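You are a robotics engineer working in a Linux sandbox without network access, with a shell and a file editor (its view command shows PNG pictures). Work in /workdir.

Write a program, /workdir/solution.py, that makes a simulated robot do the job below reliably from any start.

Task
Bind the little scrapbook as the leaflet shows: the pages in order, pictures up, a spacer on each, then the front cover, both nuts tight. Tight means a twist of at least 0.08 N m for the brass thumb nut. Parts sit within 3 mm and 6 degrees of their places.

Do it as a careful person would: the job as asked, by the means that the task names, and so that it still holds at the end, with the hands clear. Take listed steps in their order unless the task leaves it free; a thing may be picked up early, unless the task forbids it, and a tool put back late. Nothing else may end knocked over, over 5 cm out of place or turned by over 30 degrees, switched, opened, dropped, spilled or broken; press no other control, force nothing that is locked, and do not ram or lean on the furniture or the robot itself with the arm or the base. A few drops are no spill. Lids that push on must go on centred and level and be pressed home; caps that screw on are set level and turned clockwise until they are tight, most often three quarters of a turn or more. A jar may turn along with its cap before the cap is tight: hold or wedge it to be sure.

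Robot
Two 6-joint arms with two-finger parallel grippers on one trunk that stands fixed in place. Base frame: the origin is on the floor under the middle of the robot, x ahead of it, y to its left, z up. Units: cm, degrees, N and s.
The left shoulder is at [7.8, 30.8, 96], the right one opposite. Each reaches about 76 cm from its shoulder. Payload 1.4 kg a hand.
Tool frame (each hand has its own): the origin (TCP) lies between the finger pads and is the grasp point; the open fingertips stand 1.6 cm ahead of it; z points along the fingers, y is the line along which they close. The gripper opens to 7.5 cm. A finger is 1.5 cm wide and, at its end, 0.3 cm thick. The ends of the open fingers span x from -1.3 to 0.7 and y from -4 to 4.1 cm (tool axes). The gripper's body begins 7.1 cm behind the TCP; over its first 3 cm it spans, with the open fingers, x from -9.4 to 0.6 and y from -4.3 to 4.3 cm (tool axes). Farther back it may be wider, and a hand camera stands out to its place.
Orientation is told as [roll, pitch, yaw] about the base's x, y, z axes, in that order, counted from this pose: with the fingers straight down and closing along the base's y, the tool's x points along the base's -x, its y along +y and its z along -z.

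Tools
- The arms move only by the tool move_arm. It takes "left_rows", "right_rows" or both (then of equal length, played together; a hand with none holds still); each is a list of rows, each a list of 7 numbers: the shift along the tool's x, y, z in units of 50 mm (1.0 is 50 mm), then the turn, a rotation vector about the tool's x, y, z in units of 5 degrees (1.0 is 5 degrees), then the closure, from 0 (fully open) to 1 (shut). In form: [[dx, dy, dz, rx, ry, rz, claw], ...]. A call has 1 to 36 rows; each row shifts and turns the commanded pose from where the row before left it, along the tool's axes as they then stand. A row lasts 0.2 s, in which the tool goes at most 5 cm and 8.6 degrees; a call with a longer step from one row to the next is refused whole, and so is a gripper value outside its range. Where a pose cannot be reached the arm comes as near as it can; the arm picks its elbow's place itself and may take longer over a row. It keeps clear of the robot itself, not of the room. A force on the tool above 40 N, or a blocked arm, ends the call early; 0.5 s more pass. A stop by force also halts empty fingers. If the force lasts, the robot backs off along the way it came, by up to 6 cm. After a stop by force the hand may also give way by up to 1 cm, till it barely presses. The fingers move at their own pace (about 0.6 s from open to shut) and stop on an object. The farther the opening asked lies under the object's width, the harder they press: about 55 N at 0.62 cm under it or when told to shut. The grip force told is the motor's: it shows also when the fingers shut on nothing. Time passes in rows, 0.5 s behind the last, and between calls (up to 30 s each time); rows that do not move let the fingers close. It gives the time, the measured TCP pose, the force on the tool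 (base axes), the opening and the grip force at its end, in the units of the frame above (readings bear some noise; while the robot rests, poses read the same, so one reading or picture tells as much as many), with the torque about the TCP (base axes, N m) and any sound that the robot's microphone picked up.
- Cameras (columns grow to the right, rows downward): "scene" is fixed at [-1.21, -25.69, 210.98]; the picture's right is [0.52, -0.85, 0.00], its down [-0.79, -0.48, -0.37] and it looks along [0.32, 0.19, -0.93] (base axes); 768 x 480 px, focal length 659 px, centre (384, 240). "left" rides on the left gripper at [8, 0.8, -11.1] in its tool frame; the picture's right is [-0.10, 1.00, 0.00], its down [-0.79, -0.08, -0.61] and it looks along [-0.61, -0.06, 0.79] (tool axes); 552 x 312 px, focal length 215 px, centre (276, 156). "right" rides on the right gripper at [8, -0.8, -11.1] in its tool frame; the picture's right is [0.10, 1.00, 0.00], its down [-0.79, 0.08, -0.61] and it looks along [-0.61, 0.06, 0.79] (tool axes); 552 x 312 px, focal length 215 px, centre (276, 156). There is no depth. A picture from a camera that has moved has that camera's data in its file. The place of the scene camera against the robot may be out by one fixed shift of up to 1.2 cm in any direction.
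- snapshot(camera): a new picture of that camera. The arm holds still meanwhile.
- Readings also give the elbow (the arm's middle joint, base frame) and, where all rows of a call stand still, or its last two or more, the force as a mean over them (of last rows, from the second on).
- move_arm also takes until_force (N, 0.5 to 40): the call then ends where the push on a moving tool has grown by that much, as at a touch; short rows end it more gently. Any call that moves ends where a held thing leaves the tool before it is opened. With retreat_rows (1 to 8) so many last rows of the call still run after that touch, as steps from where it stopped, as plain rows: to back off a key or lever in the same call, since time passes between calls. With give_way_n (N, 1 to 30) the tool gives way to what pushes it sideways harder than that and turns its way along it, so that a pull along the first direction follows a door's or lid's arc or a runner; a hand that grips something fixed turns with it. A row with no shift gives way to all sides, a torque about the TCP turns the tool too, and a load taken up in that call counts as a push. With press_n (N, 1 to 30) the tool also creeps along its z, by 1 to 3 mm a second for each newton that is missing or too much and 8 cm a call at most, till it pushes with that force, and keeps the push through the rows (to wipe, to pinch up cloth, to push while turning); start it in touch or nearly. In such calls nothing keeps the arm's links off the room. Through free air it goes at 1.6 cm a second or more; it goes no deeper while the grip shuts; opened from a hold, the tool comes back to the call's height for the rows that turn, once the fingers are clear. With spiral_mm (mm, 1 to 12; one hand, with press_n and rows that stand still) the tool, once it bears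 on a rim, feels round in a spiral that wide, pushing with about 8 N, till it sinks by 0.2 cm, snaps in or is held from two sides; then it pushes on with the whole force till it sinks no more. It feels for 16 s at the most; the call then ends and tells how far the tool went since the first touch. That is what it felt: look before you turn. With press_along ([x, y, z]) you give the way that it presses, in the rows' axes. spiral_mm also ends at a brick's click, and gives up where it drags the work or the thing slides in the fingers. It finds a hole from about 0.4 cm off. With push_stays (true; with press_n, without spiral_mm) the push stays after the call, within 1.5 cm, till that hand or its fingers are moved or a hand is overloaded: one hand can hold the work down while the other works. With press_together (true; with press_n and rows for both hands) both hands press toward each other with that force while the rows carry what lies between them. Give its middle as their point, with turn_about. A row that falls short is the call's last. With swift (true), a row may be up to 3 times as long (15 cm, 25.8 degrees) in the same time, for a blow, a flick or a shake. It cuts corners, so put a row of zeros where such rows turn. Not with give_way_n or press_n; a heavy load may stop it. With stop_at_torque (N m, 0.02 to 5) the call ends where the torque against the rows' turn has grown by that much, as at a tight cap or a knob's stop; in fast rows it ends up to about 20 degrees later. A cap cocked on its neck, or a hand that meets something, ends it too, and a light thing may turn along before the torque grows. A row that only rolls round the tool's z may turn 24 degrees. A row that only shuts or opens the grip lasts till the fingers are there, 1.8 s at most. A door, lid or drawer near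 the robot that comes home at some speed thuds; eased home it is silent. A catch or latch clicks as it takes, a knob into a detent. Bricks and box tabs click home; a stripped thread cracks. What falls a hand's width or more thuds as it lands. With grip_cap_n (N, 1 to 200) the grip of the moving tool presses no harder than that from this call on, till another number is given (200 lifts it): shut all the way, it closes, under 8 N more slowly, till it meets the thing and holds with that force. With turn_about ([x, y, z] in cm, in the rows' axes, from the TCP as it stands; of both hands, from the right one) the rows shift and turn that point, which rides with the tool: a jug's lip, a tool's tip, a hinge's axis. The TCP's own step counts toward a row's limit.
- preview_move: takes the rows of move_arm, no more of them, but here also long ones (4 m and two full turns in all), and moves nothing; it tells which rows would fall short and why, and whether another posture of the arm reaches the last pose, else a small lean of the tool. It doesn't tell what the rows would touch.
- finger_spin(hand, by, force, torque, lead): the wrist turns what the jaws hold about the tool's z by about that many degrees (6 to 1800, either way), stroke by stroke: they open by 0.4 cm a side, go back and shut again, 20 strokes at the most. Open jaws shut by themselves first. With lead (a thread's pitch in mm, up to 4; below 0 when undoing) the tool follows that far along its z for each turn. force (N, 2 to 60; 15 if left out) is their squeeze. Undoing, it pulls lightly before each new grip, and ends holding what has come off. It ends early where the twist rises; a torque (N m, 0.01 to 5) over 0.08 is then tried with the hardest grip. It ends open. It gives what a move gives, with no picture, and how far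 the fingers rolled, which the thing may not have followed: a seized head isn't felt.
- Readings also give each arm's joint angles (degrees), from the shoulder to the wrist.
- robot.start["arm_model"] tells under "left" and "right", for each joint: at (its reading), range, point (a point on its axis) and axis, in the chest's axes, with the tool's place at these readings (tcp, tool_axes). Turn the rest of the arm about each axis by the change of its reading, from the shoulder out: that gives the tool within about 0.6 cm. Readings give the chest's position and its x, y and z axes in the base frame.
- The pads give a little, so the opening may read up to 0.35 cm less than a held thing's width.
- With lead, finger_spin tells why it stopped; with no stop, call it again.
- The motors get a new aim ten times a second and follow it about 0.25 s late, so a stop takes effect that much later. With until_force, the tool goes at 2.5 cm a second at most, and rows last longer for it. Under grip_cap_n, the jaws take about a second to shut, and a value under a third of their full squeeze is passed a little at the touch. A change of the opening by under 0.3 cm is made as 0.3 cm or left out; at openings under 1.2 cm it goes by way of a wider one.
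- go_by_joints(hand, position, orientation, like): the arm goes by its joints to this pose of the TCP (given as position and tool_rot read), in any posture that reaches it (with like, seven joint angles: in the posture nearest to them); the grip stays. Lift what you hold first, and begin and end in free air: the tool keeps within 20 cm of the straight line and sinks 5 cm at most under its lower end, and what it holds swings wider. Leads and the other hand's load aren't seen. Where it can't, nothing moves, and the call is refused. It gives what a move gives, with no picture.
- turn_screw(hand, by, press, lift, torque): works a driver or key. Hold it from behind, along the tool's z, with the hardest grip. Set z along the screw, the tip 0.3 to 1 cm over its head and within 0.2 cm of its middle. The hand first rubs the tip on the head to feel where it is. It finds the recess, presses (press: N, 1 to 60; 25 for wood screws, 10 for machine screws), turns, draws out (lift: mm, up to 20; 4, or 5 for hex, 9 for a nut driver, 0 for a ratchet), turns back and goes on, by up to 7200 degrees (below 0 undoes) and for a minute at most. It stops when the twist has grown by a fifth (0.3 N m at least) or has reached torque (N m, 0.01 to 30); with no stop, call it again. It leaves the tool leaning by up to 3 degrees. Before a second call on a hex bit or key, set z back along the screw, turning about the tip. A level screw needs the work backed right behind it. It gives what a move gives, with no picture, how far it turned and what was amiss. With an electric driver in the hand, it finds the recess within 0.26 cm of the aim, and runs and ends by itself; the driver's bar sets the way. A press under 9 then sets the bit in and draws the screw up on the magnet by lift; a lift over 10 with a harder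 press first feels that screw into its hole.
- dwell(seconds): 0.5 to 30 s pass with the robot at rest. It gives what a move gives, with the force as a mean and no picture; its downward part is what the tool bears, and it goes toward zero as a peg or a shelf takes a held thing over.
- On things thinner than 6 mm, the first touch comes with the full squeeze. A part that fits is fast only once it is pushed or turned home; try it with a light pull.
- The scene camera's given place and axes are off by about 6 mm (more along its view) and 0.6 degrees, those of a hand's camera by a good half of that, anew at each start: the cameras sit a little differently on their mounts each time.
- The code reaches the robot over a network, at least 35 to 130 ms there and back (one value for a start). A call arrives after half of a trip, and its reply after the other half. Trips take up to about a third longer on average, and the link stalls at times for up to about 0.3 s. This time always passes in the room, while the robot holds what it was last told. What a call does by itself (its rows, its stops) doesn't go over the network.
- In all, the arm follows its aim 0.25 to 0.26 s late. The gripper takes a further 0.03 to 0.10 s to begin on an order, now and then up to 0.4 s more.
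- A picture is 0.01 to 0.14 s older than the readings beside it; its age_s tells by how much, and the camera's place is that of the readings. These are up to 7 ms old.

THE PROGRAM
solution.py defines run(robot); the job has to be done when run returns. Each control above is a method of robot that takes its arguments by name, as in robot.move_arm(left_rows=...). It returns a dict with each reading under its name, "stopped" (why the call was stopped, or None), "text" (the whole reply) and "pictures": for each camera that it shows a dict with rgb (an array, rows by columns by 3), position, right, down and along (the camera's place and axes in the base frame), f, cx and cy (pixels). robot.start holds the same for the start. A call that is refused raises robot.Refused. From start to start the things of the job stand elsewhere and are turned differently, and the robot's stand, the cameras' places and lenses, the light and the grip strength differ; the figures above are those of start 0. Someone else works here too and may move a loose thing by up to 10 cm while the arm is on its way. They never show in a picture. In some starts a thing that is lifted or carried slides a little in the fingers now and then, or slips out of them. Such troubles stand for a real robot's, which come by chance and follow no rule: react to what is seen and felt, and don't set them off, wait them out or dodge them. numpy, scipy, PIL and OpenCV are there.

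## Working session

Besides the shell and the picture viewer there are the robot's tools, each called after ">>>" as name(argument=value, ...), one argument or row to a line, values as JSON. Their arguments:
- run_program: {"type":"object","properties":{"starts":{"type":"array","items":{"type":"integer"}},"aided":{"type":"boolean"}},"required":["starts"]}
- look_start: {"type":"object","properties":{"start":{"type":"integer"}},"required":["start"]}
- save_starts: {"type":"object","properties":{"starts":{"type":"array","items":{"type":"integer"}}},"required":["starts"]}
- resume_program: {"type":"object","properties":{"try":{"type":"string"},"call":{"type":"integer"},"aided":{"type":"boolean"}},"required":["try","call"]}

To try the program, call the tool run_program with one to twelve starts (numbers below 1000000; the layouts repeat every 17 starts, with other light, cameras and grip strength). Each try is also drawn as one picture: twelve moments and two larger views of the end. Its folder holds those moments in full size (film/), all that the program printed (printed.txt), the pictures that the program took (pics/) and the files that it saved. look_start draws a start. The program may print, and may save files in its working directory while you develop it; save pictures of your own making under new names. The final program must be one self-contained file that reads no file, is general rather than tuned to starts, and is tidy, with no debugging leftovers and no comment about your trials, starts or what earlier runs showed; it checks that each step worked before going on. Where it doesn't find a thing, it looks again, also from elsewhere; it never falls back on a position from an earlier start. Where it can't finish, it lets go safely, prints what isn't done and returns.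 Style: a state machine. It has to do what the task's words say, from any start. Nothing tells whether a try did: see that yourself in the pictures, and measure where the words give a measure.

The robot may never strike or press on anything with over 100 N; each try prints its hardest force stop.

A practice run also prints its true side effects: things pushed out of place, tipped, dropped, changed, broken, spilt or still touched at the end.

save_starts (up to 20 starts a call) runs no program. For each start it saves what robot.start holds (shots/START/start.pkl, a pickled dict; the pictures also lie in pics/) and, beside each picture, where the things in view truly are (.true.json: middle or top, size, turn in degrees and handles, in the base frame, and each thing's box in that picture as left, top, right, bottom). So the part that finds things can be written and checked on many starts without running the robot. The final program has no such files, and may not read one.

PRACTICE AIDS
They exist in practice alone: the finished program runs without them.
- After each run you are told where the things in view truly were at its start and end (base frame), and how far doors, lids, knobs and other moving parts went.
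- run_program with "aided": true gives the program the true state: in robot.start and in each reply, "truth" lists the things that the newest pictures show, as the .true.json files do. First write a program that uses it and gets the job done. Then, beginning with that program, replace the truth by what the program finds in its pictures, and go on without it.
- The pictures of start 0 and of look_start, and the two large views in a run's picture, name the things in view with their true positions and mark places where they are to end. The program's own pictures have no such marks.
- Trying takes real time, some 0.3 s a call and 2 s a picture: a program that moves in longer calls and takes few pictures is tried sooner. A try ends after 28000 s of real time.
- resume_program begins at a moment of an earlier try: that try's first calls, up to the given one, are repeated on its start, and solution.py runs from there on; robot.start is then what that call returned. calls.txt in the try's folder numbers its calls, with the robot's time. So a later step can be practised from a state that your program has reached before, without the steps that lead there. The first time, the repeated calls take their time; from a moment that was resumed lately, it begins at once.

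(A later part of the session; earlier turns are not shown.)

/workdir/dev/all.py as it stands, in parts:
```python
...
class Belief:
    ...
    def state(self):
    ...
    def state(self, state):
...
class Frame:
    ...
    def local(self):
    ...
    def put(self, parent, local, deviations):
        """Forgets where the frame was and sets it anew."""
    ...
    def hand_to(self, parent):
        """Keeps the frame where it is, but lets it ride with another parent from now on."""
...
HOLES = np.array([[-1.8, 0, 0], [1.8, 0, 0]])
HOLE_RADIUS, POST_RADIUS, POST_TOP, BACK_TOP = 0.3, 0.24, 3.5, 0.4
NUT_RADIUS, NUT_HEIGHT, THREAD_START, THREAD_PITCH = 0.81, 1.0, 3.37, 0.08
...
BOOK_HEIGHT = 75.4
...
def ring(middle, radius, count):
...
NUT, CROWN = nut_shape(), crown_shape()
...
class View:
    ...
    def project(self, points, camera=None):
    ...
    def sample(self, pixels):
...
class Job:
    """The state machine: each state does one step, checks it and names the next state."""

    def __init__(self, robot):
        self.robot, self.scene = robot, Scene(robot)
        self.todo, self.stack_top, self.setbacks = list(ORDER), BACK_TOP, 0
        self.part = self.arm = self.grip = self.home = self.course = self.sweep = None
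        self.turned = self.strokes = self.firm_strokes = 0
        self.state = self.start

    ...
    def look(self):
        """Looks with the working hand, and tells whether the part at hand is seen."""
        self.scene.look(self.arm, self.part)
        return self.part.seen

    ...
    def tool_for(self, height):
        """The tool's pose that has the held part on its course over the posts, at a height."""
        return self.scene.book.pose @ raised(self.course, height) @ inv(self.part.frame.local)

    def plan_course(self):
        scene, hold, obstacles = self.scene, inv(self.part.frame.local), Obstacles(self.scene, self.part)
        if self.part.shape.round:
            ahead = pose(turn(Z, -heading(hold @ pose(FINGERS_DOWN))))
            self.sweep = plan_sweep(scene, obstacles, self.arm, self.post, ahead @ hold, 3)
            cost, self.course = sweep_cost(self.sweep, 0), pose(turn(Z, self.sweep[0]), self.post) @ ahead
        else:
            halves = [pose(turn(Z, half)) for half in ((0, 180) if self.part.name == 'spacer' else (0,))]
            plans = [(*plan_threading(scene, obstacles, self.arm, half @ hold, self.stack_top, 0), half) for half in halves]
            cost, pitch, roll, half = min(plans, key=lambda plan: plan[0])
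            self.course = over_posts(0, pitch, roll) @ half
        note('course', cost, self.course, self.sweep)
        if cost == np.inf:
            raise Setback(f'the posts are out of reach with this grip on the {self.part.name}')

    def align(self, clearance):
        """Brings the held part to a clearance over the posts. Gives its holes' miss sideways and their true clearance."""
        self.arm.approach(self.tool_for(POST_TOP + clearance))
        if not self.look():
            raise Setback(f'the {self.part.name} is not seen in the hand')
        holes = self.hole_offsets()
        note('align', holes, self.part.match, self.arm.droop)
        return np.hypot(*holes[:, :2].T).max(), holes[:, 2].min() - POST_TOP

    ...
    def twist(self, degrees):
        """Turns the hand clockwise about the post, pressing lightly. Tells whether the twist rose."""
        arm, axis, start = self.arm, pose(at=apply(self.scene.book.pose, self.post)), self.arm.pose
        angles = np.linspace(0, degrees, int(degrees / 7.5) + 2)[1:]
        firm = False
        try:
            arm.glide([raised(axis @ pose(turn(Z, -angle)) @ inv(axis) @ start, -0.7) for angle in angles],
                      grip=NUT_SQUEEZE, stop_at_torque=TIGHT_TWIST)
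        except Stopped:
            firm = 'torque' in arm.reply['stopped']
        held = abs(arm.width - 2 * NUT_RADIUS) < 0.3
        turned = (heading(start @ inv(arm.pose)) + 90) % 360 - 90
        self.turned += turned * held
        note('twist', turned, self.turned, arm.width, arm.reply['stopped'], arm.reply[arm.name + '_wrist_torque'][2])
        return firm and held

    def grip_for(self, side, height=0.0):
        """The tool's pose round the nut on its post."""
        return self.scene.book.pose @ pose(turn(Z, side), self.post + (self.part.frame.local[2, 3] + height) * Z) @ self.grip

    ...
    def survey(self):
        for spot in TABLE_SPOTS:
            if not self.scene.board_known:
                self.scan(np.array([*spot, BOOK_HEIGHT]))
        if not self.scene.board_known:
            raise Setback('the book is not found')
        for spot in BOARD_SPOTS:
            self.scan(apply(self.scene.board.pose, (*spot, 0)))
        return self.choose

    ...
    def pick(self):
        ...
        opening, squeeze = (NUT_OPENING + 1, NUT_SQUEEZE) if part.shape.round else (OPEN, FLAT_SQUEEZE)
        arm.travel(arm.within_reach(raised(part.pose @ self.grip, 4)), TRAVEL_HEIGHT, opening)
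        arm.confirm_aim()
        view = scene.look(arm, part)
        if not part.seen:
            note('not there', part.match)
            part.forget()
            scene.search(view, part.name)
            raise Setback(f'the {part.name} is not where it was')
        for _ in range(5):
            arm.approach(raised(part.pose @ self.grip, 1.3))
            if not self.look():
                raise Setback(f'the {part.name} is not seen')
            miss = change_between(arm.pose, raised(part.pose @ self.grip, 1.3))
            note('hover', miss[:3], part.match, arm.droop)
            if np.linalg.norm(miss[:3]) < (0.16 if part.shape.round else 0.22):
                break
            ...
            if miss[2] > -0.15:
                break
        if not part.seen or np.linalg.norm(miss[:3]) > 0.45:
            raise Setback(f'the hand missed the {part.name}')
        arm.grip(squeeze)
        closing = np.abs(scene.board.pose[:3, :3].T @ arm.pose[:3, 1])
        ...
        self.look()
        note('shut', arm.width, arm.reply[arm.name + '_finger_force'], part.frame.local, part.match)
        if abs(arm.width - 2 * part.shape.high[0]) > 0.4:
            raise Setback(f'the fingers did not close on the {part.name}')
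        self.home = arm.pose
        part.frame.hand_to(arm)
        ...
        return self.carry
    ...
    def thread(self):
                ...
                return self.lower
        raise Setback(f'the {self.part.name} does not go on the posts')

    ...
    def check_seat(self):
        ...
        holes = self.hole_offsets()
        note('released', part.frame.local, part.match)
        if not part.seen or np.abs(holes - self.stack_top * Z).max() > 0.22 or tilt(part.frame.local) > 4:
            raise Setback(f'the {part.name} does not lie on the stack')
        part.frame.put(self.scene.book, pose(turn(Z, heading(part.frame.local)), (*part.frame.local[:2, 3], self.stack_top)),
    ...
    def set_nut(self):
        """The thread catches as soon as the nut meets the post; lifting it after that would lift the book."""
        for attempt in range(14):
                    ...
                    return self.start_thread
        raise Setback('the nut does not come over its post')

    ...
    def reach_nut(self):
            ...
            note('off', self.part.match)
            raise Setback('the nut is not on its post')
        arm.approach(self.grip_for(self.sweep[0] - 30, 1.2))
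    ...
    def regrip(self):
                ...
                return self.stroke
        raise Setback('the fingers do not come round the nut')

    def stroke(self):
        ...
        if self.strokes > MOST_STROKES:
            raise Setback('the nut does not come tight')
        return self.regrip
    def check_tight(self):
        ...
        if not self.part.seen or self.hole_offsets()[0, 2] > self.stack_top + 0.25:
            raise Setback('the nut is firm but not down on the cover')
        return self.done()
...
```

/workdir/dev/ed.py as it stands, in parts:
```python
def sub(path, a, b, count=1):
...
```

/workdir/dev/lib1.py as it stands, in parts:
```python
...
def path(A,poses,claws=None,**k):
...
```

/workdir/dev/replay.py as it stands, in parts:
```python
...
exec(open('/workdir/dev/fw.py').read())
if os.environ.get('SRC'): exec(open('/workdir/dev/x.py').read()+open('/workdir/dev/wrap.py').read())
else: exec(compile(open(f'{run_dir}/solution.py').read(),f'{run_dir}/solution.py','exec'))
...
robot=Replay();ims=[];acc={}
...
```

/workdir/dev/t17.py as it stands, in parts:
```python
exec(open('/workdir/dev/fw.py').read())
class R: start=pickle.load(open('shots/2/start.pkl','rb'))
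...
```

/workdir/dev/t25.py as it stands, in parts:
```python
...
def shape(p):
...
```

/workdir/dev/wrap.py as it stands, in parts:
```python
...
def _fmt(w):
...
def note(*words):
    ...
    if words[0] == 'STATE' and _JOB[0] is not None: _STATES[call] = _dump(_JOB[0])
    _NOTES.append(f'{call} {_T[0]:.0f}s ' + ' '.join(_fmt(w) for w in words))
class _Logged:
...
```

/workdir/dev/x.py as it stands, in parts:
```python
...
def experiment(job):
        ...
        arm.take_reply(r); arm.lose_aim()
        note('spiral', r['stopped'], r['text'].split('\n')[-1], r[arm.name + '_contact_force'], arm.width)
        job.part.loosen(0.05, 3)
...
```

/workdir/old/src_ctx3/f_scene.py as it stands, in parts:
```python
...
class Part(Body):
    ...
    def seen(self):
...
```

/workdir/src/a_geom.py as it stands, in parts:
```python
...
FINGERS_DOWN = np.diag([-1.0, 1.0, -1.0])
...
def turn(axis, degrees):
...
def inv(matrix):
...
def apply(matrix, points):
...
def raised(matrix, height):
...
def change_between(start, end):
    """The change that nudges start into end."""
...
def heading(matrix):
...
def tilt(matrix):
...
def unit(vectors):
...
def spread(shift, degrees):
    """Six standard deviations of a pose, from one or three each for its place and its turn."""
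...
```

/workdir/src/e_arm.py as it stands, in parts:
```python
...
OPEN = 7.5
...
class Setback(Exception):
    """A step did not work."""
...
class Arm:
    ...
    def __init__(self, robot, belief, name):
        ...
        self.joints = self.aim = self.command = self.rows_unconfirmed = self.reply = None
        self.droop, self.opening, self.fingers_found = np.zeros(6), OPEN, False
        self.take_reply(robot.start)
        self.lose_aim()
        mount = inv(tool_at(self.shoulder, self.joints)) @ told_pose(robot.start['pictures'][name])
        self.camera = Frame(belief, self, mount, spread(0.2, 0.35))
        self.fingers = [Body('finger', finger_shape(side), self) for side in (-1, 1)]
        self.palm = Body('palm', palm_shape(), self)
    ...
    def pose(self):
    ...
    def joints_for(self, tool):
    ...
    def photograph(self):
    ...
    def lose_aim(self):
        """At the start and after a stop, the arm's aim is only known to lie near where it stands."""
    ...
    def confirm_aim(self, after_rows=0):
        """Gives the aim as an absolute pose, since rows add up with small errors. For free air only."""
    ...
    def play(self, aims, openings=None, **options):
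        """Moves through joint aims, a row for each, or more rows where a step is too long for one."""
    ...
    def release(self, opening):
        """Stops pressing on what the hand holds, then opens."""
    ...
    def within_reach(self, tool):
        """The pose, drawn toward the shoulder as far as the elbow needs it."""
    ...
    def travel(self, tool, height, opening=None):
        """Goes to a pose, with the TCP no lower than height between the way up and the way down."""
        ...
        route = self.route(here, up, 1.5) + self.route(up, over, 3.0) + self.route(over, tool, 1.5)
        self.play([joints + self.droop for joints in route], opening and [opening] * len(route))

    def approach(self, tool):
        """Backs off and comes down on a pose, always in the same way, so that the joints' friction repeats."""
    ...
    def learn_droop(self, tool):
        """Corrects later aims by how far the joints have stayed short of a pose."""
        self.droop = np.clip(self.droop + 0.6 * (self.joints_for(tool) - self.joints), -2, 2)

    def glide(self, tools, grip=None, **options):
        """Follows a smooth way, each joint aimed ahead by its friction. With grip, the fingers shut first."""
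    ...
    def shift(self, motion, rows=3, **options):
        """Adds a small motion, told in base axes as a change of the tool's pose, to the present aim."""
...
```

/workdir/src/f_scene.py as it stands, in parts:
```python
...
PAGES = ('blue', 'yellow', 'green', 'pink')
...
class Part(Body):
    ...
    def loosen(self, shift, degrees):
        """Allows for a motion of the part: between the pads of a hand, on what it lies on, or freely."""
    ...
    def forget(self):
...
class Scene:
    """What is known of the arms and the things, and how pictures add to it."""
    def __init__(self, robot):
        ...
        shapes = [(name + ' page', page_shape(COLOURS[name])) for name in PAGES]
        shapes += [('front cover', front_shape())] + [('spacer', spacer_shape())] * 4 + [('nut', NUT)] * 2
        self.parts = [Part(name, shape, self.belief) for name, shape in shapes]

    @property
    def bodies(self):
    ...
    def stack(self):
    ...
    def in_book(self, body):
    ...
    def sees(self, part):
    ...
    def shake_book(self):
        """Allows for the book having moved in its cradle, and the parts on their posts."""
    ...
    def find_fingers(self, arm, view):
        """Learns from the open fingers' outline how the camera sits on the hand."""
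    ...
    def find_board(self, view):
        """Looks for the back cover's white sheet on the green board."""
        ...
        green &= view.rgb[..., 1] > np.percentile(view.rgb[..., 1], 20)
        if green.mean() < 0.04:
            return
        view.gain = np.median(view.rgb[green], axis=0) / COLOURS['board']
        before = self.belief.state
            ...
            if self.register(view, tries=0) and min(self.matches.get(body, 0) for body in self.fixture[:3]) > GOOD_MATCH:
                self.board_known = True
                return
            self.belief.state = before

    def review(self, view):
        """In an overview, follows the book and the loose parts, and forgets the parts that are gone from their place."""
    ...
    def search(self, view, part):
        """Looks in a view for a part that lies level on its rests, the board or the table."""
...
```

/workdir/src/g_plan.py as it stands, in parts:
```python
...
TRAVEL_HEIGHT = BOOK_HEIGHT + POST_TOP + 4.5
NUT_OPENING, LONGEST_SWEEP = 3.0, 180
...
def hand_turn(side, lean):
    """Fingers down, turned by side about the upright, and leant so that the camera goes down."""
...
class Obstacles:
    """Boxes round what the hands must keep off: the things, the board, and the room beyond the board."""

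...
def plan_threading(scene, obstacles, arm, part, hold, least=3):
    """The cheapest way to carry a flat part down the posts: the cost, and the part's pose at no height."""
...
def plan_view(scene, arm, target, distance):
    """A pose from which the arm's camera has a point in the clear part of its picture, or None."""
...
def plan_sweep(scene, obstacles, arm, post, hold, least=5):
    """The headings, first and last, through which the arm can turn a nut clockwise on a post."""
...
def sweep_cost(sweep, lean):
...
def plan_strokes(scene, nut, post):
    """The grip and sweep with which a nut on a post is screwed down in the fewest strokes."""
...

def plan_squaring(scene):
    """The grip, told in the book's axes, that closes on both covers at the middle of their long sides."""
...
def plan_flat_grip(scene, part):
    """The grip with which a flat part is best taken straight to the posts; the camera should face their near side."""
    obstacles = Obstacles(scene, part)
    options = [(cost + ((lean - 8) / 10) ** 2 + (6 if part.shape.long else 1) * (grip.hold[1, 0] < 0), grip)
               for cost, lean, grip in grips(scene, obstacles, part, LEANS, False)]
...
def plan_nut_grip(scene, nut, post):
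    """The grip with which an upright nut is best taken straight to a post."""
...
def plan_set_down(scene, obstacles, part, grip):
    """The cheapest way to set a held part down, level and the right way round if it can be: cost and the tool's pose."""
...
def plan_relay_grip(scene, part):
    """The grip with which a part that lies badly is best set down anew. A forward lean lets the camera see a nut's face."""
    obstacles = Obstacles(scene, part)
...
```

```bash
cd /workdir && python - <<'E'
import sys; sys.path.insert(0,'/workdir/dev')
from ed import *
sub('g_plan.py',"(6 if part.shape.long else 1) * (grip.hold[1, 0] < 0)","6 * part.shape.long * (grip.hold[1, 0] < 0)")
f='e_arm.py'
sub(f,"self.droop, self.opening, self.fingers_found = np.zeros(6), OPEN, False","self.droop, self.practice, self.opening, self.fingers_found = np.zeros(6), 0, OPEN, False")
sub(f,"""                self.lose_aim()
                raise""","""                self.lose_aim()
                if 'left the tool' in self.reply['text']:
                    self.opening = min(self.width + 2, OPEN)
                raise""")
sub(f,"""        self.play([joints + self.droop for joints in route], opening and [opening] * len(route))
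""","""        self.practice = 0
        self.play([joints + self.droop for joints in route], opening and [opening] * len(route))

    def rise(self, height):
        \"\"\"Goes straight up to a height, if it is lower.\"\"\"
        self.travel(self.within_reach(raised(self.pose, max(0, height - self.pose[2, 3]))), 0)
        self.confirm_aim()
""")
sub(f,"""        self.droop = np.clip(self.droop + 0.6 * (self.joints_for(tool) - self.joints), -2, 2)""",
"""        self.practice += 1
        self.droop = np.clip(self.droop + max(0.3, 0.7 / self.practice) * (self.joints_for(tool) - self.joints), -2, 2)""")
sub(f,'''"""Corrects later aims by how far the joints have stayed short of a pose."""''','''"""Corrects later aims by how far the joints have stayed short of a pose; the more tries at a place, the less."""''')
sub('f_scene.py',"    def review(self, view):",'''    def orient(self, view, nut):
        """Turns a nut's frame over if the face that the camera sees belies it: only the bottom has a hole."""
        eye = unit(apply(inv(nut.pose), view.eye) - nut.shape.middle)
        if abs(eye[2]) < 0.4:
            return
        middle = (NUT_HEIGHT if eye[2] > 0 else 0.05) * Z
        inner, outer = (view.sample(view.project(apply(nut.pose, ring(middle, radius, 12)[None, :, :3]))[0]).sum(2)
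                        for radius in (0.08, 0.52))
        note('face', eye[2], inner.mean() / np.median(outer), inner.mean() / np.percentile(outer, 20))
        if (inner.mean() < 0.6 * np.percentile(outer, 20)) == (eye[2] > 0):
            about = pose(at=nut.shape.middle)
            nut.frame.put(nut.frame.parent, nut.frame.local @ about @ pose(turn(X, 180)) @ inv(about), spread(0.05, 1))
            raise Setback('the nut lies the other way round')

    def review(self, view):''')
E
cat > src/h_job.py <<'E'
# ---------------------------------------------------------------- the job

ORDER = [name for colour in PAGES for name in (colour + ' page', 'spacer')]
ORDER += ['front cover', 'squaring', 'nut', 'nut', 'retightening', 'squaring']
TABLE_SPOTS = ((47, 6), (47, -12), (38, 15), (56, 0), (38, -25))
BOARD_SPOTS = ((-3, 18), (-3, -14), (-3, -33))
OUTER_SPOTS = ((-14, -8), (6, 2), (4, -24), (-14, -32), (2, -46), (-14, 20), (4, 30), (-14, -48))
SQUARING_SQUEEZE, FLAT_SQUEEZE, NUT_SQUEEZE, TIGHT_TWIST = 8, 14, 40, 0.15
MOST_SETBACKS, MOST_STROKES = 14, 90


def note(*words):
    pass


class Job:
    """The state machine: each state does one step, checks it and names the next state."""

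    def __init__(self, robot):
        self.robot, self.scene = robot, Scene(robot)
        self.todo, self.setbacks, self.chance = list(ORDER), 0, np.random.default_rng(0)
        self.part = self.arm = self.grip = self.after_pick = self.last_place = self.course = self.sweep = None
        self.turned = self.strokes = self.firm_strokes = 0
        self.state = self.start

    def run(self):
        while self.state:
            note('STATE', self.state.__name__, self.part and self.part.name)
            try:
                self.state = self.state()
            except (Setback, self.robot.Refused) as setback:
                note('SETBACK', setback)
                self.setbacks += 1
                if self.setbacks == MOST_SETBACKS:
                    print(f'Giving up: {setback}.')
                self.state = self.recover if self.setbacks < MOST_SETBACKS + 3 else None
        print('Not done: ' + ', '.join(self.todo) if self.todo else 'The scrapbook is bound.')

    # ---- looking

    def look(self):
        """Looks with the working hand, and tells whether the part at hand is seen."""
        self.scene.look(self.arm, self.part)
        return self.part is None or self.scene.sees(self.part)

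    def expect(self, where):
        if not self.look():
            raise Setback(f'the {self.part.name} is not seen {where}')

    def scan(self, spot, distance=32):
        """Looks at a spot for all that is not found yet; after setbacks, from other sides too."""
        scene = self.scene
        spot = spot + self.chance.uniform(-1, 1, 3) * (1, 1, 0) * min(self.setbacks // 2 * 2, 6)
        arms = sorted(scene.arms, key=lambda arm: np.linalg.norm(spot - arm.shoulder), reverse=self.setbacks % 4 == 3)
        views = [(arm, tool) for arm in arms if (tool := plan_view(scene, arm, spot, distance)) is not None]
        if not views:
            return
        arm, tool = views[0]
        self.use(arm)
        arm.travel(tool, TRAVEL_HEIGHT, OPEN)
        view = scene.look(arm) if scene.board_known else scene.find_board(arm.photograph())
        if not scene.board_known:
            return
        if not arm.fingers_found:
            scene.find_fingers(arm, view)
        scene.review(view)
        if self.part and not self.part.known:
            any(search(view, self.part) for search in (scene.search_posts, scene.search, scene.search_fallen))
        for part in scene.parts:
            if not part.known:
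                scene.search(view, part)
        note('scan', arm.fingers_found, [part.name for part in scene.parts if not part.known])

    @property
    def post(self):
        """The foot of the post for the nut at hand: the one that it sits on, or else the farther free one."""
        if self.part.frame.parent is self.scene.book:
            return HOLES[int(self.part.frame.local[0, 3] > 0)]
        return HOLES[int(not any(nut.bound and nut.frame.local[0, 3] > 0 for nut in self.scene.nuts))]

    def holes(self):
        """How far the holes of the part at hand miss their posts sideways, and the heights of the lower and the upper one."""
        place = self.scene.in_book(self.part)
        if self.part.shape.round:
            offsets = place[None, :3, 3] - self.post
        else:
            offsets = np.array(sorted(apply(place, HOLES), key=lambda hole: hole[0])) - HOLES
        note('holes', offsets.mean(0), offsets[:, 2].max() - offsets[:, 2].min(), self.scene.matches.get(self.part), self.arm.reply[self.arm.name + '_contact_force'][2])
        return np.hypot(*offsets[:, :2].T).max(), offsets[:, 2].min(), offsets[:, 2].max()

    def seated(self):
        miss, _, high = self.holes()
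        return miss < 0.3 and high < self.scene.stack_top + 0.22 and tilt(self.scene.in_book(self.part)) < 4

    def threaded(self):
        """Whether the nut at hand is where its thread catches."""
        miss, low, _ = self.holes()
        return miss < 0.22 and low < POST_TOP + 0.08

    # ---- moving

    def park(self, arm):
        side = np.sign(arm.shoulder[1])
        arm.travel(pose(hand_turn(0, 10), (30, 37 * side, 94)), TRAVEL_HEIGHT + 3)

    def use(self, arm):
        if self.arm not in (None, arm):
            self.park(self.arm)
        self.arm = arm

    def take(self, grip):
        if grip is None:
            raise Setback(f'no hand can reach for the {self.todo[0]}')
        self.use(grip.arm)
        self.grip = grip

    def lift(self, height=2.6):
        self.arm.shift(height * np.eye(6)[2], 4)

    def come_over(self, tool, height, opening=None):
        self.arm.travel(self.arm.within_reach(raised(tool, height)), TRAVEL_HEIGHT, opening)
        self.arm.confirm_aim()

    def come_down(self, frame, hold, hover, tolerance):
        """Lines the hand up over a pose that is told against a frame, then lowers it there."""
        arm = self.arm
        for _ in range(5):
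            arm.approach(raised(frame.pose @ hold, hover))
            self.expect('under the hand')
            miss = change_between(arm.pose, raised(frame.pose @ hold, hover))[:3]
            note('hover', miss, self.scene.matches.get(self.part))
            if np.linalg.norm(miss) < tolerance:
                break
        for _ in range(3):
            self.lift(change_between(arm.pose, frame.pose @ hold)[2])
            self.expect('at the hand')
            miss = change_between(arm.pose, frame.pose @ hold)[:3]
            note('down', miss, self.scene.matches.get(self.part))
            if miss[2] > -0.15:
                break
        if np.linalg.norm(miss) > 0.5:
            raise Setback('the hand does not come down where it should')

    def tool_for(self, height):
        """The tool's pose that has the held part on its course over the posts, at a height."""
        return self.scene.book.pose @ raised(self.course, height) @ inv(self.part.frame.local)

    def plan_course(self):
        scene, hold, obstacles = self.scene, inv(self.part.frame.local), Obstacles(self.scene, self.part)
        if self.part.shape.round:
            ahead = pose(turn(Z, -heading(hold @ pose(FINGERS_DOWN))))
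            self.sweep = plan_sweep(scene, obstacles, self.arm, self.post, ahead @ hold, 3)
            cost, self.course = sweep_cost(self.sweep, 0), pose(turn(Z, self.sweep[0]), self.post) @ ahead
        else:
            cost, self.course = plan_threading(scene, obstacles, self.arm, self.part, hold, 0)
        note('course', cost, self.course, self.sweep)
        if cost == np.inf:
            raise Setback(f'the posts are out of reach with this grip on the {self.part.name}')

    def align(self, clearance):
        """Brings the held part to a clearance over the posts. Gives its holes' miss sideways and their true clearance."""
        self.arm.approach(self.tool_for(POST_TOP + clearance))
        self.expect('in the hand')
        miss, low, _ = self.holes()
        return miss, low - POST_TOP

    def push_down(self, depth):
        note('push', depth)
        self.lift(-depth)
        self.part.loosen(0.02, 2)
        self.look()

    def twist(self, degrees):
        """Turns the hand clockwise about the post, pressing lightly. Tells whether the twist rose."""
        arm, axis, start = self.arm, pose(at=apply(self.scene.book.pose, self.post)), self.arm.pose
        angles = np.linspace(0, degrees, int(abs(degrees) / 7.5) + 2)[1:]
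        firm = False
        try:
            arm.glide([raised(axis @ pose(turn(Z, -angle)) @ inv(axis) @ start, -0.7) for angle in angles],
                      grip=NUT_SQUEEZE, stop_at_torque=TIGHT_TWIST)
        except Stopped:
            firm = 'torque' in (arm.reply['stopped'] or '')
            if not firm:
                raise
        if abs(arm.width - 2 * NUT_RADIUS) > 0.3:
            raise Setback('the fingers do not hold the nut')
        self.turned = (heading(start @ inv(arm.pose)) - degrees / 2 + 180) % 360 - 180 + degrees / 2
        note('twist', self.turned, arm.width, firm, arm.reply[arm.name + '_wrist_torque'][2])
        return firm

    def grip_for(self, side, height=0.0):
        """The tool's pose round the nut on its post."""
        return self.scene.book.pose @ pose(turn(Z, side), self.post + (self.part.frame.local[2, 3] + height) * Z) @ self.grip.hold

    def done(self):
        self.todo.pop(0)
        self.part, self.last_place, self.setbacks = None, None, 0
        self.strokes = self.firm_strokes = 0
        return self.choose

    # ---- states: finding and taking a part

    def start(self):
        for arm in self.scene.arms:
            arm.confirm_aim()
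            self.park(arm)
        return self.survey

    def survey(self):
        for spot in TABLE_SPOTS:
            if not self.scene.board_known:
                self.scan(np.array([*spot, BOOK_HEIGHT]))
        if not self.scene.board_known:
            raise Setback('the book is not found')
        for spot in BOARD_SPOTS:
            self.scan(apply(self.scene.board.pose, (*spot, 0)))
        return self.choose

    def choose(self):
        scene = self.scene
        if not self.todo:
            return self.finish
        if self.todo[0] == 'squaring':
            return self.square
        if self.part is None and self.todo[0] == 'retightening':
            self.part, self.firm_strokes = max(scene.nuts, key=lambda nut: nut.frame.local[0, 3]), 1
        elif self.part is None:
            self.part = min((part for part in scene.parts if part.name == self.todo[0] and not part.bound),
                            key=lambda part: np.linalg.norm(part.frame.local[:2, 3]) if part.known else np.inf)
        part = self.part
        if not part.known:
            return self.find
        self.last_place = part.middle
        if part.frame.parent is scene.book and (part.shape.round or self.seated()):
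            return self.reach_nut if part.shape.round else self.check_seat
        grip = plan_nut_grip(scene, part, self.post) if part.shape.round else plan_flat_grip(scene, part)
        self.after_pick = self.carry if grip else self.set_down
        self.take(grip or plan_relay_grip(scene, part))
        note('grip', self.arm.name, self.after_pick.__name__, self.grip.hold, self.grip.width, self.grip.opening)
        return self.pick

    def find(self):
        """Looks where the part at hand was last, and then farther and farther round."""
        board, book = self.scene.board.pose, apply(self.scene.book.pose, -3 * Y)
        spots = [book] + [apply(board, (*spot, 0)) for spot in BOARD_SPOTS + OUTER_SPOTS]
        last = book if self.last_place is None else np.r_[self.last_place[:2], BOOK_HEIGHT]
        for index, spot in enumerate([last] + sorted(spots, key=lambda spot: np.linalg.norm(spot - last))):
            self.scan(spot, 32 if index else 26)
            if self.part is None or self.part.known:
                return self.choose
        raise Setback(f'the {self.part.name} is not found')

    def pick(self):
        scene, arm, part, grip = self.scene, self.arm, self.part, self.grip
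        self.come_over(part.pose @ grip.hold, 4, grip.opening)
        view = scene.look(arm, part)
        if not scene.sees(part):
            raise Setback(f'the {part.name} is not where it was')
        if part.shape.round:
            scene.orient(view, part)
        self.come_down(part.frame, grip.hold, 1.3, 0.16 if part.shape.round else 0.22)
        arm.grip(NUT_SQUEEZE if part.shape.round else FLAT_SQUEEZE)
        closing = np.abs(part.frame.parent.pose[:3, :3].T @ arm.pose[:3, 1])
        part.frame.loosen(0.15 * closing + (0.02, 0.02, 0), 0 if part.shape.round else (0.5, 0.5, 2))
        self.look()
        note('shut', arm.width, arm.reply[arm.name + '_finger_force'], part.frame.local, scene.matches.get(part))
        if abs(arm.width - grip.width) > 0.4:
            raise Setback(f'the fingers did not close on the {part.name}')
        part.frame.hand_to(arm)
        part.level_known = False
        self.lift()
        self.expect('in the hand')
        note('lifted', arm.width, inv(part.frame.local) @ inv(grip.hold), scene.matches.get(part))
        return self.after_pick

    def set_down(self):
        """Lays the held part on a free place, to take it anew. A nut is turned toward upright on the way."""
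        scene, arm, part = self.scene, self.arm, self.part
        grip = self.grip._replace(hold=inv(part.frame.local))
        cost, tool = plan_set_down(scene, Obstacles(scene, part), part, grip)
        if tool is None:
            raise Setback(f'there is no place for the {part.name}')
        hold = inv(scene.board.pose) @ tool
        note('set down', cost, hold @ inv(grip.hold))
        self.come_over(tool, 2)
        for _ in range(2):
            arm.approach(raised(scene.board.pose @ hold, 0.6))
            self.look()
        self.lift(change_between(arm.pose, scene.board.pose @ hold)[2])
        arm.release(min(grip.width + 1.4, OPEN))
        self.last_place = part.middle
        part.forget()
        self.lift()
        self.setbacks += 1
        return self.find if self.setbacks < MOST_SETBACKS else self.finish

    def carry(self):
        self.plan_course()
        self.come_over(self.tool_for(POST_TOP), 2)
        if self.part.shape.round:
            self.part.shape = CROWN
        self.expect('in the hand')
        self.plan_course()
        return self.set_nut if self.part.shape.round else self.thread

    # ---- states: flat parts

    def thread(self):
        for attempt in range(16):
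            miss, clearance = self.align(0.35)
            if miss > 0.08 + 0.01 * min(attempt, 6) or not 0.03 < clearance < 0.6:
                continue
            self.push_down(clearance + 0.9)
            miss, low, high = self.holes()
            if miss < 0.2 and high > POST_TOP - 0.35 and (low < POST_TOP - 0.15 or low > POST_TOP + 0.1):
                self.push_down(0.6)
                miss, low, high = self.holes()
            if miss < 0.3 and high < POST_TOP - 0.2:
                return self.lower
        raise Setback(f'the {self.part.name} does not go on the posts')

    def lower(self):
        scene, part = self.scene, self.part
        gap = self.holes()[1] - scene.stack_top - 0.6
        if gap > 0.3:
            self.push_down(gap)
            self.holes()
        self.arm.release(OPEN)
        half = 180 * round(heading(self.course) / 180)
        part.frame.put(scene.book, pose(turn(Z, half), scene.stack_top * Z), spread((0.05, 0.05, 0.08), 1))
        self.lift()
        return self.check_seat

    def check_seat(self):
        scene, part = self.scene, self.part
        self.last_place = part.middle
        scene.shake_book()
        if not self.look() or not self.seated():
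            part.forget()
            raise Setback(f'the {part.name} does not lie on the stack')
        place = part.frame.local
        note('released', place, scene.matches.get(part))
        part.frame.put(scene.book, pose(turn(Z, heading(place)), (*place[:2, 3], scene.stack_top)), spread(0.03, (0.3, 0.3, 0.6)))
        part.bound = True
        return self.done()

    def square(self):
        """The holes leave the pages some play: a light pinch on both covers lines them all up."""
        scene = self.scene
        self.take(plan_squaring(scene))
        self.come_over(scene.book.pose @ self.grip.hold, 4, OPEN)
        self.look()
        self.come_down(scene.book, self.grip.hold, 2.6, 0.25)
        for _ in range(3):
            self.arm.grip(SQUARING_SQUEEZE)
            width = self.arm.width
            note('pinch', width)
            self.arm.release(OPEN)
            if width < self.grip.width + 0.3:
                break
            self.lift(0.3)
        self.lift(4)
        for part in scene.stack:
            part.frame.put(scene.book, pose(turn(Z, 180 * round(heading(part.frame.local) / 180)), part.frame.local[2, 3] * Z),
                           spread((0.04, 0.04, 0.03), (0.3, 0.3, 0.6)))
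        scene.shake_book()
        self.look()
        note('squared', scene.book.local, scene.stack[-1].frame.local, scene.matches.get(scene.stack[-1]))
        if abs(width - self.grip.width) > 0.3 or not scene.sees(scene.stack[-1]):
            raise Setback('the stack is not squared')
        return self.done()

    # ---- states: nuts

    def set_nut(self):
        """The thread catches as soon as the nut meets the post; lifting it after that would lift the book."""
        for attempt in range(16):
            miss, clearance = self.align(0.6)
            if not self.threaded() and (miss > 0.06 + 0.01 * min(attempt, 6) or clearance > 0.8):
                continue
            for _ in range(3):
                self.push_down(POST_TOP + clearance - THREAD_START + 0.6)
                miss, low, _ = self.holes()
                if self.threaded():
                    return self.start_thread
                if miss > 0.22:
                    break
                clearance = 0
        raise Setback('the nut does not come over its post')

    def start_thread(self):
        nut, post = self.part, self.post
        self.twist(self.sweep[0] - self.sweep[1])
        self.look()
        if self.holes()[0] > 0.25:
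            self.twist(-self.turned)
            raise Setback('the nut has not caught its thread')
        self.arm.release(NUT_OPENING)
        nut.frame.put(self.scene.book, pose(at=post + THREAD_START * Z), spread((0.02, 0.02, 0.05), (1, 1, 0)))
        self.lift()
        return self.reach_nut

    def reach_nut(self):
        scene, nut = self.scene, self.part
        nut.bound, self.last_place = True, nut.middle
        scene.shake_book()
        grip, self.sweep = plan_strokes(scene, nut, self.post)
        self.take(grip)
        note('strokes', self.arm.name, self.sweep, tilt(grip.hold @ pose(FINGERS_DOWN)), nut.frame.local)
        self.come_over(self.grip_for(self.sweep[0] - 30), 2, NUT_OPENING)
        if not self.look():
            nut.forget()
            raise Setback('the nut is not on its post')
        self.arm.approach(self.grip_for(self.sweep[0] - 30, 1.2))
        return self.regrip

    def regrip(self):
        arm, first = self.arm, self.sweep[0]
        for attempt in range(4):
            now = heading(inv(self.scene.book.pose) @ arm.pose @ inv(self.grip.hold))
            back = [first - 10, first - 20] * int(now > first - 20)
            sides = np.r_[back, np.linspace(min(now, first - 20), first, int(max(first - now, 20) / 7.5) + 2)[1:]]
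            arm.glide([self.grip_for(side, 0.3 * min(1, (first - side) / 25)) for side in sides])
            arm.learn_droop(self.grip_for(first))
            self.look()
            miss = change_between(self.grip_for(first), arm.pose)[:3]
            note('back', miss, self.part.frame.local[:3, 3], self.scene.matches.get(self.part))
            if np.hypot(*miss[:2]) < 0.18 + 0.07 * attempt and abs(miss[2]) < 0.22 + 0.03 * attempt:
                return self.stroke
        raise Setback('the fingers do not come round the nut')

    def stroke(self):
        arm, nut = self.arm, self.part
        firm = self.twist(self.sweep[0] - self.sweep[1])
        arm.release(NUT_OPENING)
        arm.confirm_aim(after_rows=120)
        self.strokes += 1
        self.firm_strokes = 0 if not firm else 1 if self.turned > 30 else self.firm_strokes + 1
        nut.frame.anchor = raised(nut.frame.anchor, -THREAD_PITCH * self.turned / 360)
        nut.frame.loosen((0, 0, 0.01), 0)
        self.scene.shake_book()
        if self.firm_strokes >= 2:
            return self.check_tight
        if self.strokes > MOST_STROKES:
            raise Setback('the nut does not come tight')
        return self.regrip

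    def check_tight(self):
        self.lift()
        self.part.frame.loosen((0, 0, 0.1), 0)
        self.expect('on its post')
        note('tight', self.strokes)
        if self.holes()[1] > self.scene.stack_top + 0.25:
            raise Setback('the nut is firm but not down on the cover')
        return self.done()

    # ---- states: ending and recovering

    def finish(self):
        if self.arm:
            self.park(self.arm)

    def recover(self):
        """Gets the hand into free air. A part that it still holds is tried again or set down; one that is gone is sought."""
        arm, part, giving_up = self.arm, self.part, self.setbacks >= MOST_SETBACKS
        if arm is None:
            return None if giving_up else self.start
        if (part and part.held and arm.opening == 0 and abs(arm.width - self.grip.width) < 0.4
                and not (part.shape.round and self.threaded()) and self.setbacks <= MOST_SETBACKS):
            arm.rise(TRAVEL_HEIGHT)
            return self.after_pick if self.setbacks % 2 and not giving_up and self.look() else self.set_down
        if part and part.held:
            self.last_place = part.middle
            part.forget()
        arm.play([arm.joints + arm.droop], [arm.opening or min(arm.width + 1.4, OPEN)])
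        arm.rise(TRAVEL_HEIGHT)
        return self.finish if giving_up else self.find if self.scene.board_known else self.survey


def run(robot):
    Job(robot).run()
E
python - <<'E'
import sys; sys.path.insert(0,'/workdir/dev')
from ed import *
f='f_scene.py'
sub(f,"""for name, shape in shapes]
""","""for name, shape in shapes]
        self.nuts = self.parts[-2:]
""")
sub(f,"        if green.mean() < 0.04:\n            return\n","        if green.mean() < 0.04:\n            return view\n")
sub(f,"""                self.board_known = True
                return
            self.belief.state = before
""","""                self.board_known = True
                break
            self.belief.state = before
        return view
""")
sub('/workdir/dev/wrap.py',"    _NOTES.append(f'{call} {_T[0]:.0f}s '","    if words[0] == 'holes' and _NOTES and _NOTES[-1].split(' ', 2)[2] == ' '.join(_fmt(w) for w in words): return\n    _NOTES.append(f'{call} {_T[0]:.0f}s '")
E
echo > dev/x.py; dev/build.sh dev/x.py; cat dev/replay.py | head -40; cat dev/t17.py | head -40
```

```text
1956 solution.py
"""replay.py RUN [calls to draw] [box] [scale] : plays RUN's log to RUN's own solution.py (or SRC=1: to the sources)"""
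import sys,pickle,os,glob
run_dir=sys.argv[1]
exec(open('/workdir/dev/logs.py').read());log=load_log(run_dir)
exec(open('/workdir/dev/fw.py').read())
if os.environ.get('SRC'): exec(open('/workdir/dev/x.py').read()+open('/workdir/dev/wrap.py').read())
else: exec(compile(open(f'{run_dir}/solution.py').read(),f'{run_dir}/solution.py','exec'))
want=eval(sys.argv[2]) if len(sys.argv)>2 else []
box=eval(sys.argv[3]) if len(sys.argv)>3 else None
S=int(sys.argv[4]) if len(sys.argv)>4 else 1
cols=int(sys.argv[5]) if len(sys.argv)>5 else 3
class Done(BaseException): pass
class Replay:
    start=log[0]['res'];Refused=type('Refused',(Exception,),{});i=0
    def __getattr__(s,n):
        def f(**k):
            s.i+=1
            if s.i>=len(log) or (want and s.i+_BASE[0]>max(want)): raise Done
            assert log[s.i]['name']==n,(s.i,n,log[s.i]['name'])
            if log[s.i]['res'] is None: raise s.Refused(log[s.i]['refused'])
            return log[s.i]['res']
        return f
robot=Replay();ims=[];acc={}
_reg=Scene.register
def reg(self,view,*a,**k):
    r=_reg(self,view,*a,**k);globals()['scene']=self;globals()['view']=view
    call=robot.i+_BASE[0]
    if call in want:
        im=draw(self,view,S,box) if not os.environ.get('RAW') else cv2.resize(np.clip(view.rgb[:,:,::-1]*1.3/view.gain.mean(),0,255).astype('uint8'),None,fx=S,fy=S,interpolation=cv2.INTER_CUBIC)[box[1]*S:box[3]*S,box[0]*S:box[2]*S]
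        im=im.copy();cv2.putText(im,str(call),(5,20),0,.6,(0,255,255),2);ims.append(im)
        print(call,[(b.name[:5],round(float(m),2)) for b,m in self.matches.items()])
    if os.environ.get('PAL') and r: palette(self,view,acc)
    return r
Scene.register=reg
if os.environ.get('HOOK'): exec(open(os.environ['HOOK']).read())
try: run(robot)
except Done: pass
if ims: sheet(ims,'/workdir/v/a.png',cols)
if os.environ.get('NOTES'): print('\n'.join(_NOTES))
if acc: show_palette(acc)
exec(open('/workdir/dev/fw.py').read())
class R: start=pickle.load(open('shots/2/start.pkl','rb'))
sc=Scene(R)
sc.parts[4].frame.put(sc.book,pose(at=(0,0,2.4)),np.zeros(6));a,b=sc.parts[-2:]
for bx,by in [(47,-15),(52,-5),(47,-5),(47,-10),(47,5),(52,-10),(37,5),(47,0)]:
    sc.board.put(None,pose(at=(bx+2.5,by+4.7,75.4)),np.zeros(6));out=f'{bx},{by}: ';a.forget()
    for post in HOLES[::-1]:
        b.frame.put(sc.board,pose(at=(2,-38,-1)),np.zeros(6));t=time.time()
        arm,g=plan_nut_grip(sc,b,post)
        if arm: l=tilt(g@pose(FINGERS_DOWN));out+=f'pick {arm.name[0]} side {heading(g@pose(FINGERS_DOWN)):.0f} lean {l:.0f} {plan_sweep(sc,Obstacles(sc,b),arm,post,nut_grip(l))}'
        arm,g,s=plan_strokes(sc,b,post)
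        out+=f' strokes {arm.name[0]} {tilt(g@pose(FINGERS_DOWN)):.0f} {s} {time.time()-t:.1f}s | ' if arm else ' none |'
        a.frame.put(sc.book,pose(at=post+2.9*Z),np.zeros(6))
    print(out)
```

```bash
cd /workdir; ls; ls src dev; wc -l src/*.py
```

```text
__pycache__
dev
old
pics
runs
shots
solution.py
src
start0
v
dev:
all.py
build.sh
crops.py
ed.py
events.py
fw.py
h1.py
kin.py
lib0.py
lib1.py
logs.py
ov.py
poses005.pkl
reach.py
replay.py
sheet.py
t1.py
t10.py
t11.py
t12.py
t13.py
t14.py
t15.py
t16.py
t17.py
t18.py
t19.py
t2.py
t20.py
t21.py
t22.py
t23.py
t24.py
t25.py
t3.py
t4.py
t5.py
t6.py
t7.py
t8.py
t9.py
tr.py
track.py
vis0.py
wrap.py
x.py
x_nut.py

src:
a_geom.py
b_belief.py
c_models.py
d_vision.py
e_arm.py
f_scene.py
g_plan.py
h_job.py
   84 src/a_geom.py
   79 src/b_belief.py
  225 src/c_models.py
  236 src/d_vision.py
  226 src/e_arm.py
  326 src/f_scene.py
  229 src/g_plan.py
  481 src/h_job.py
 1886 total
```

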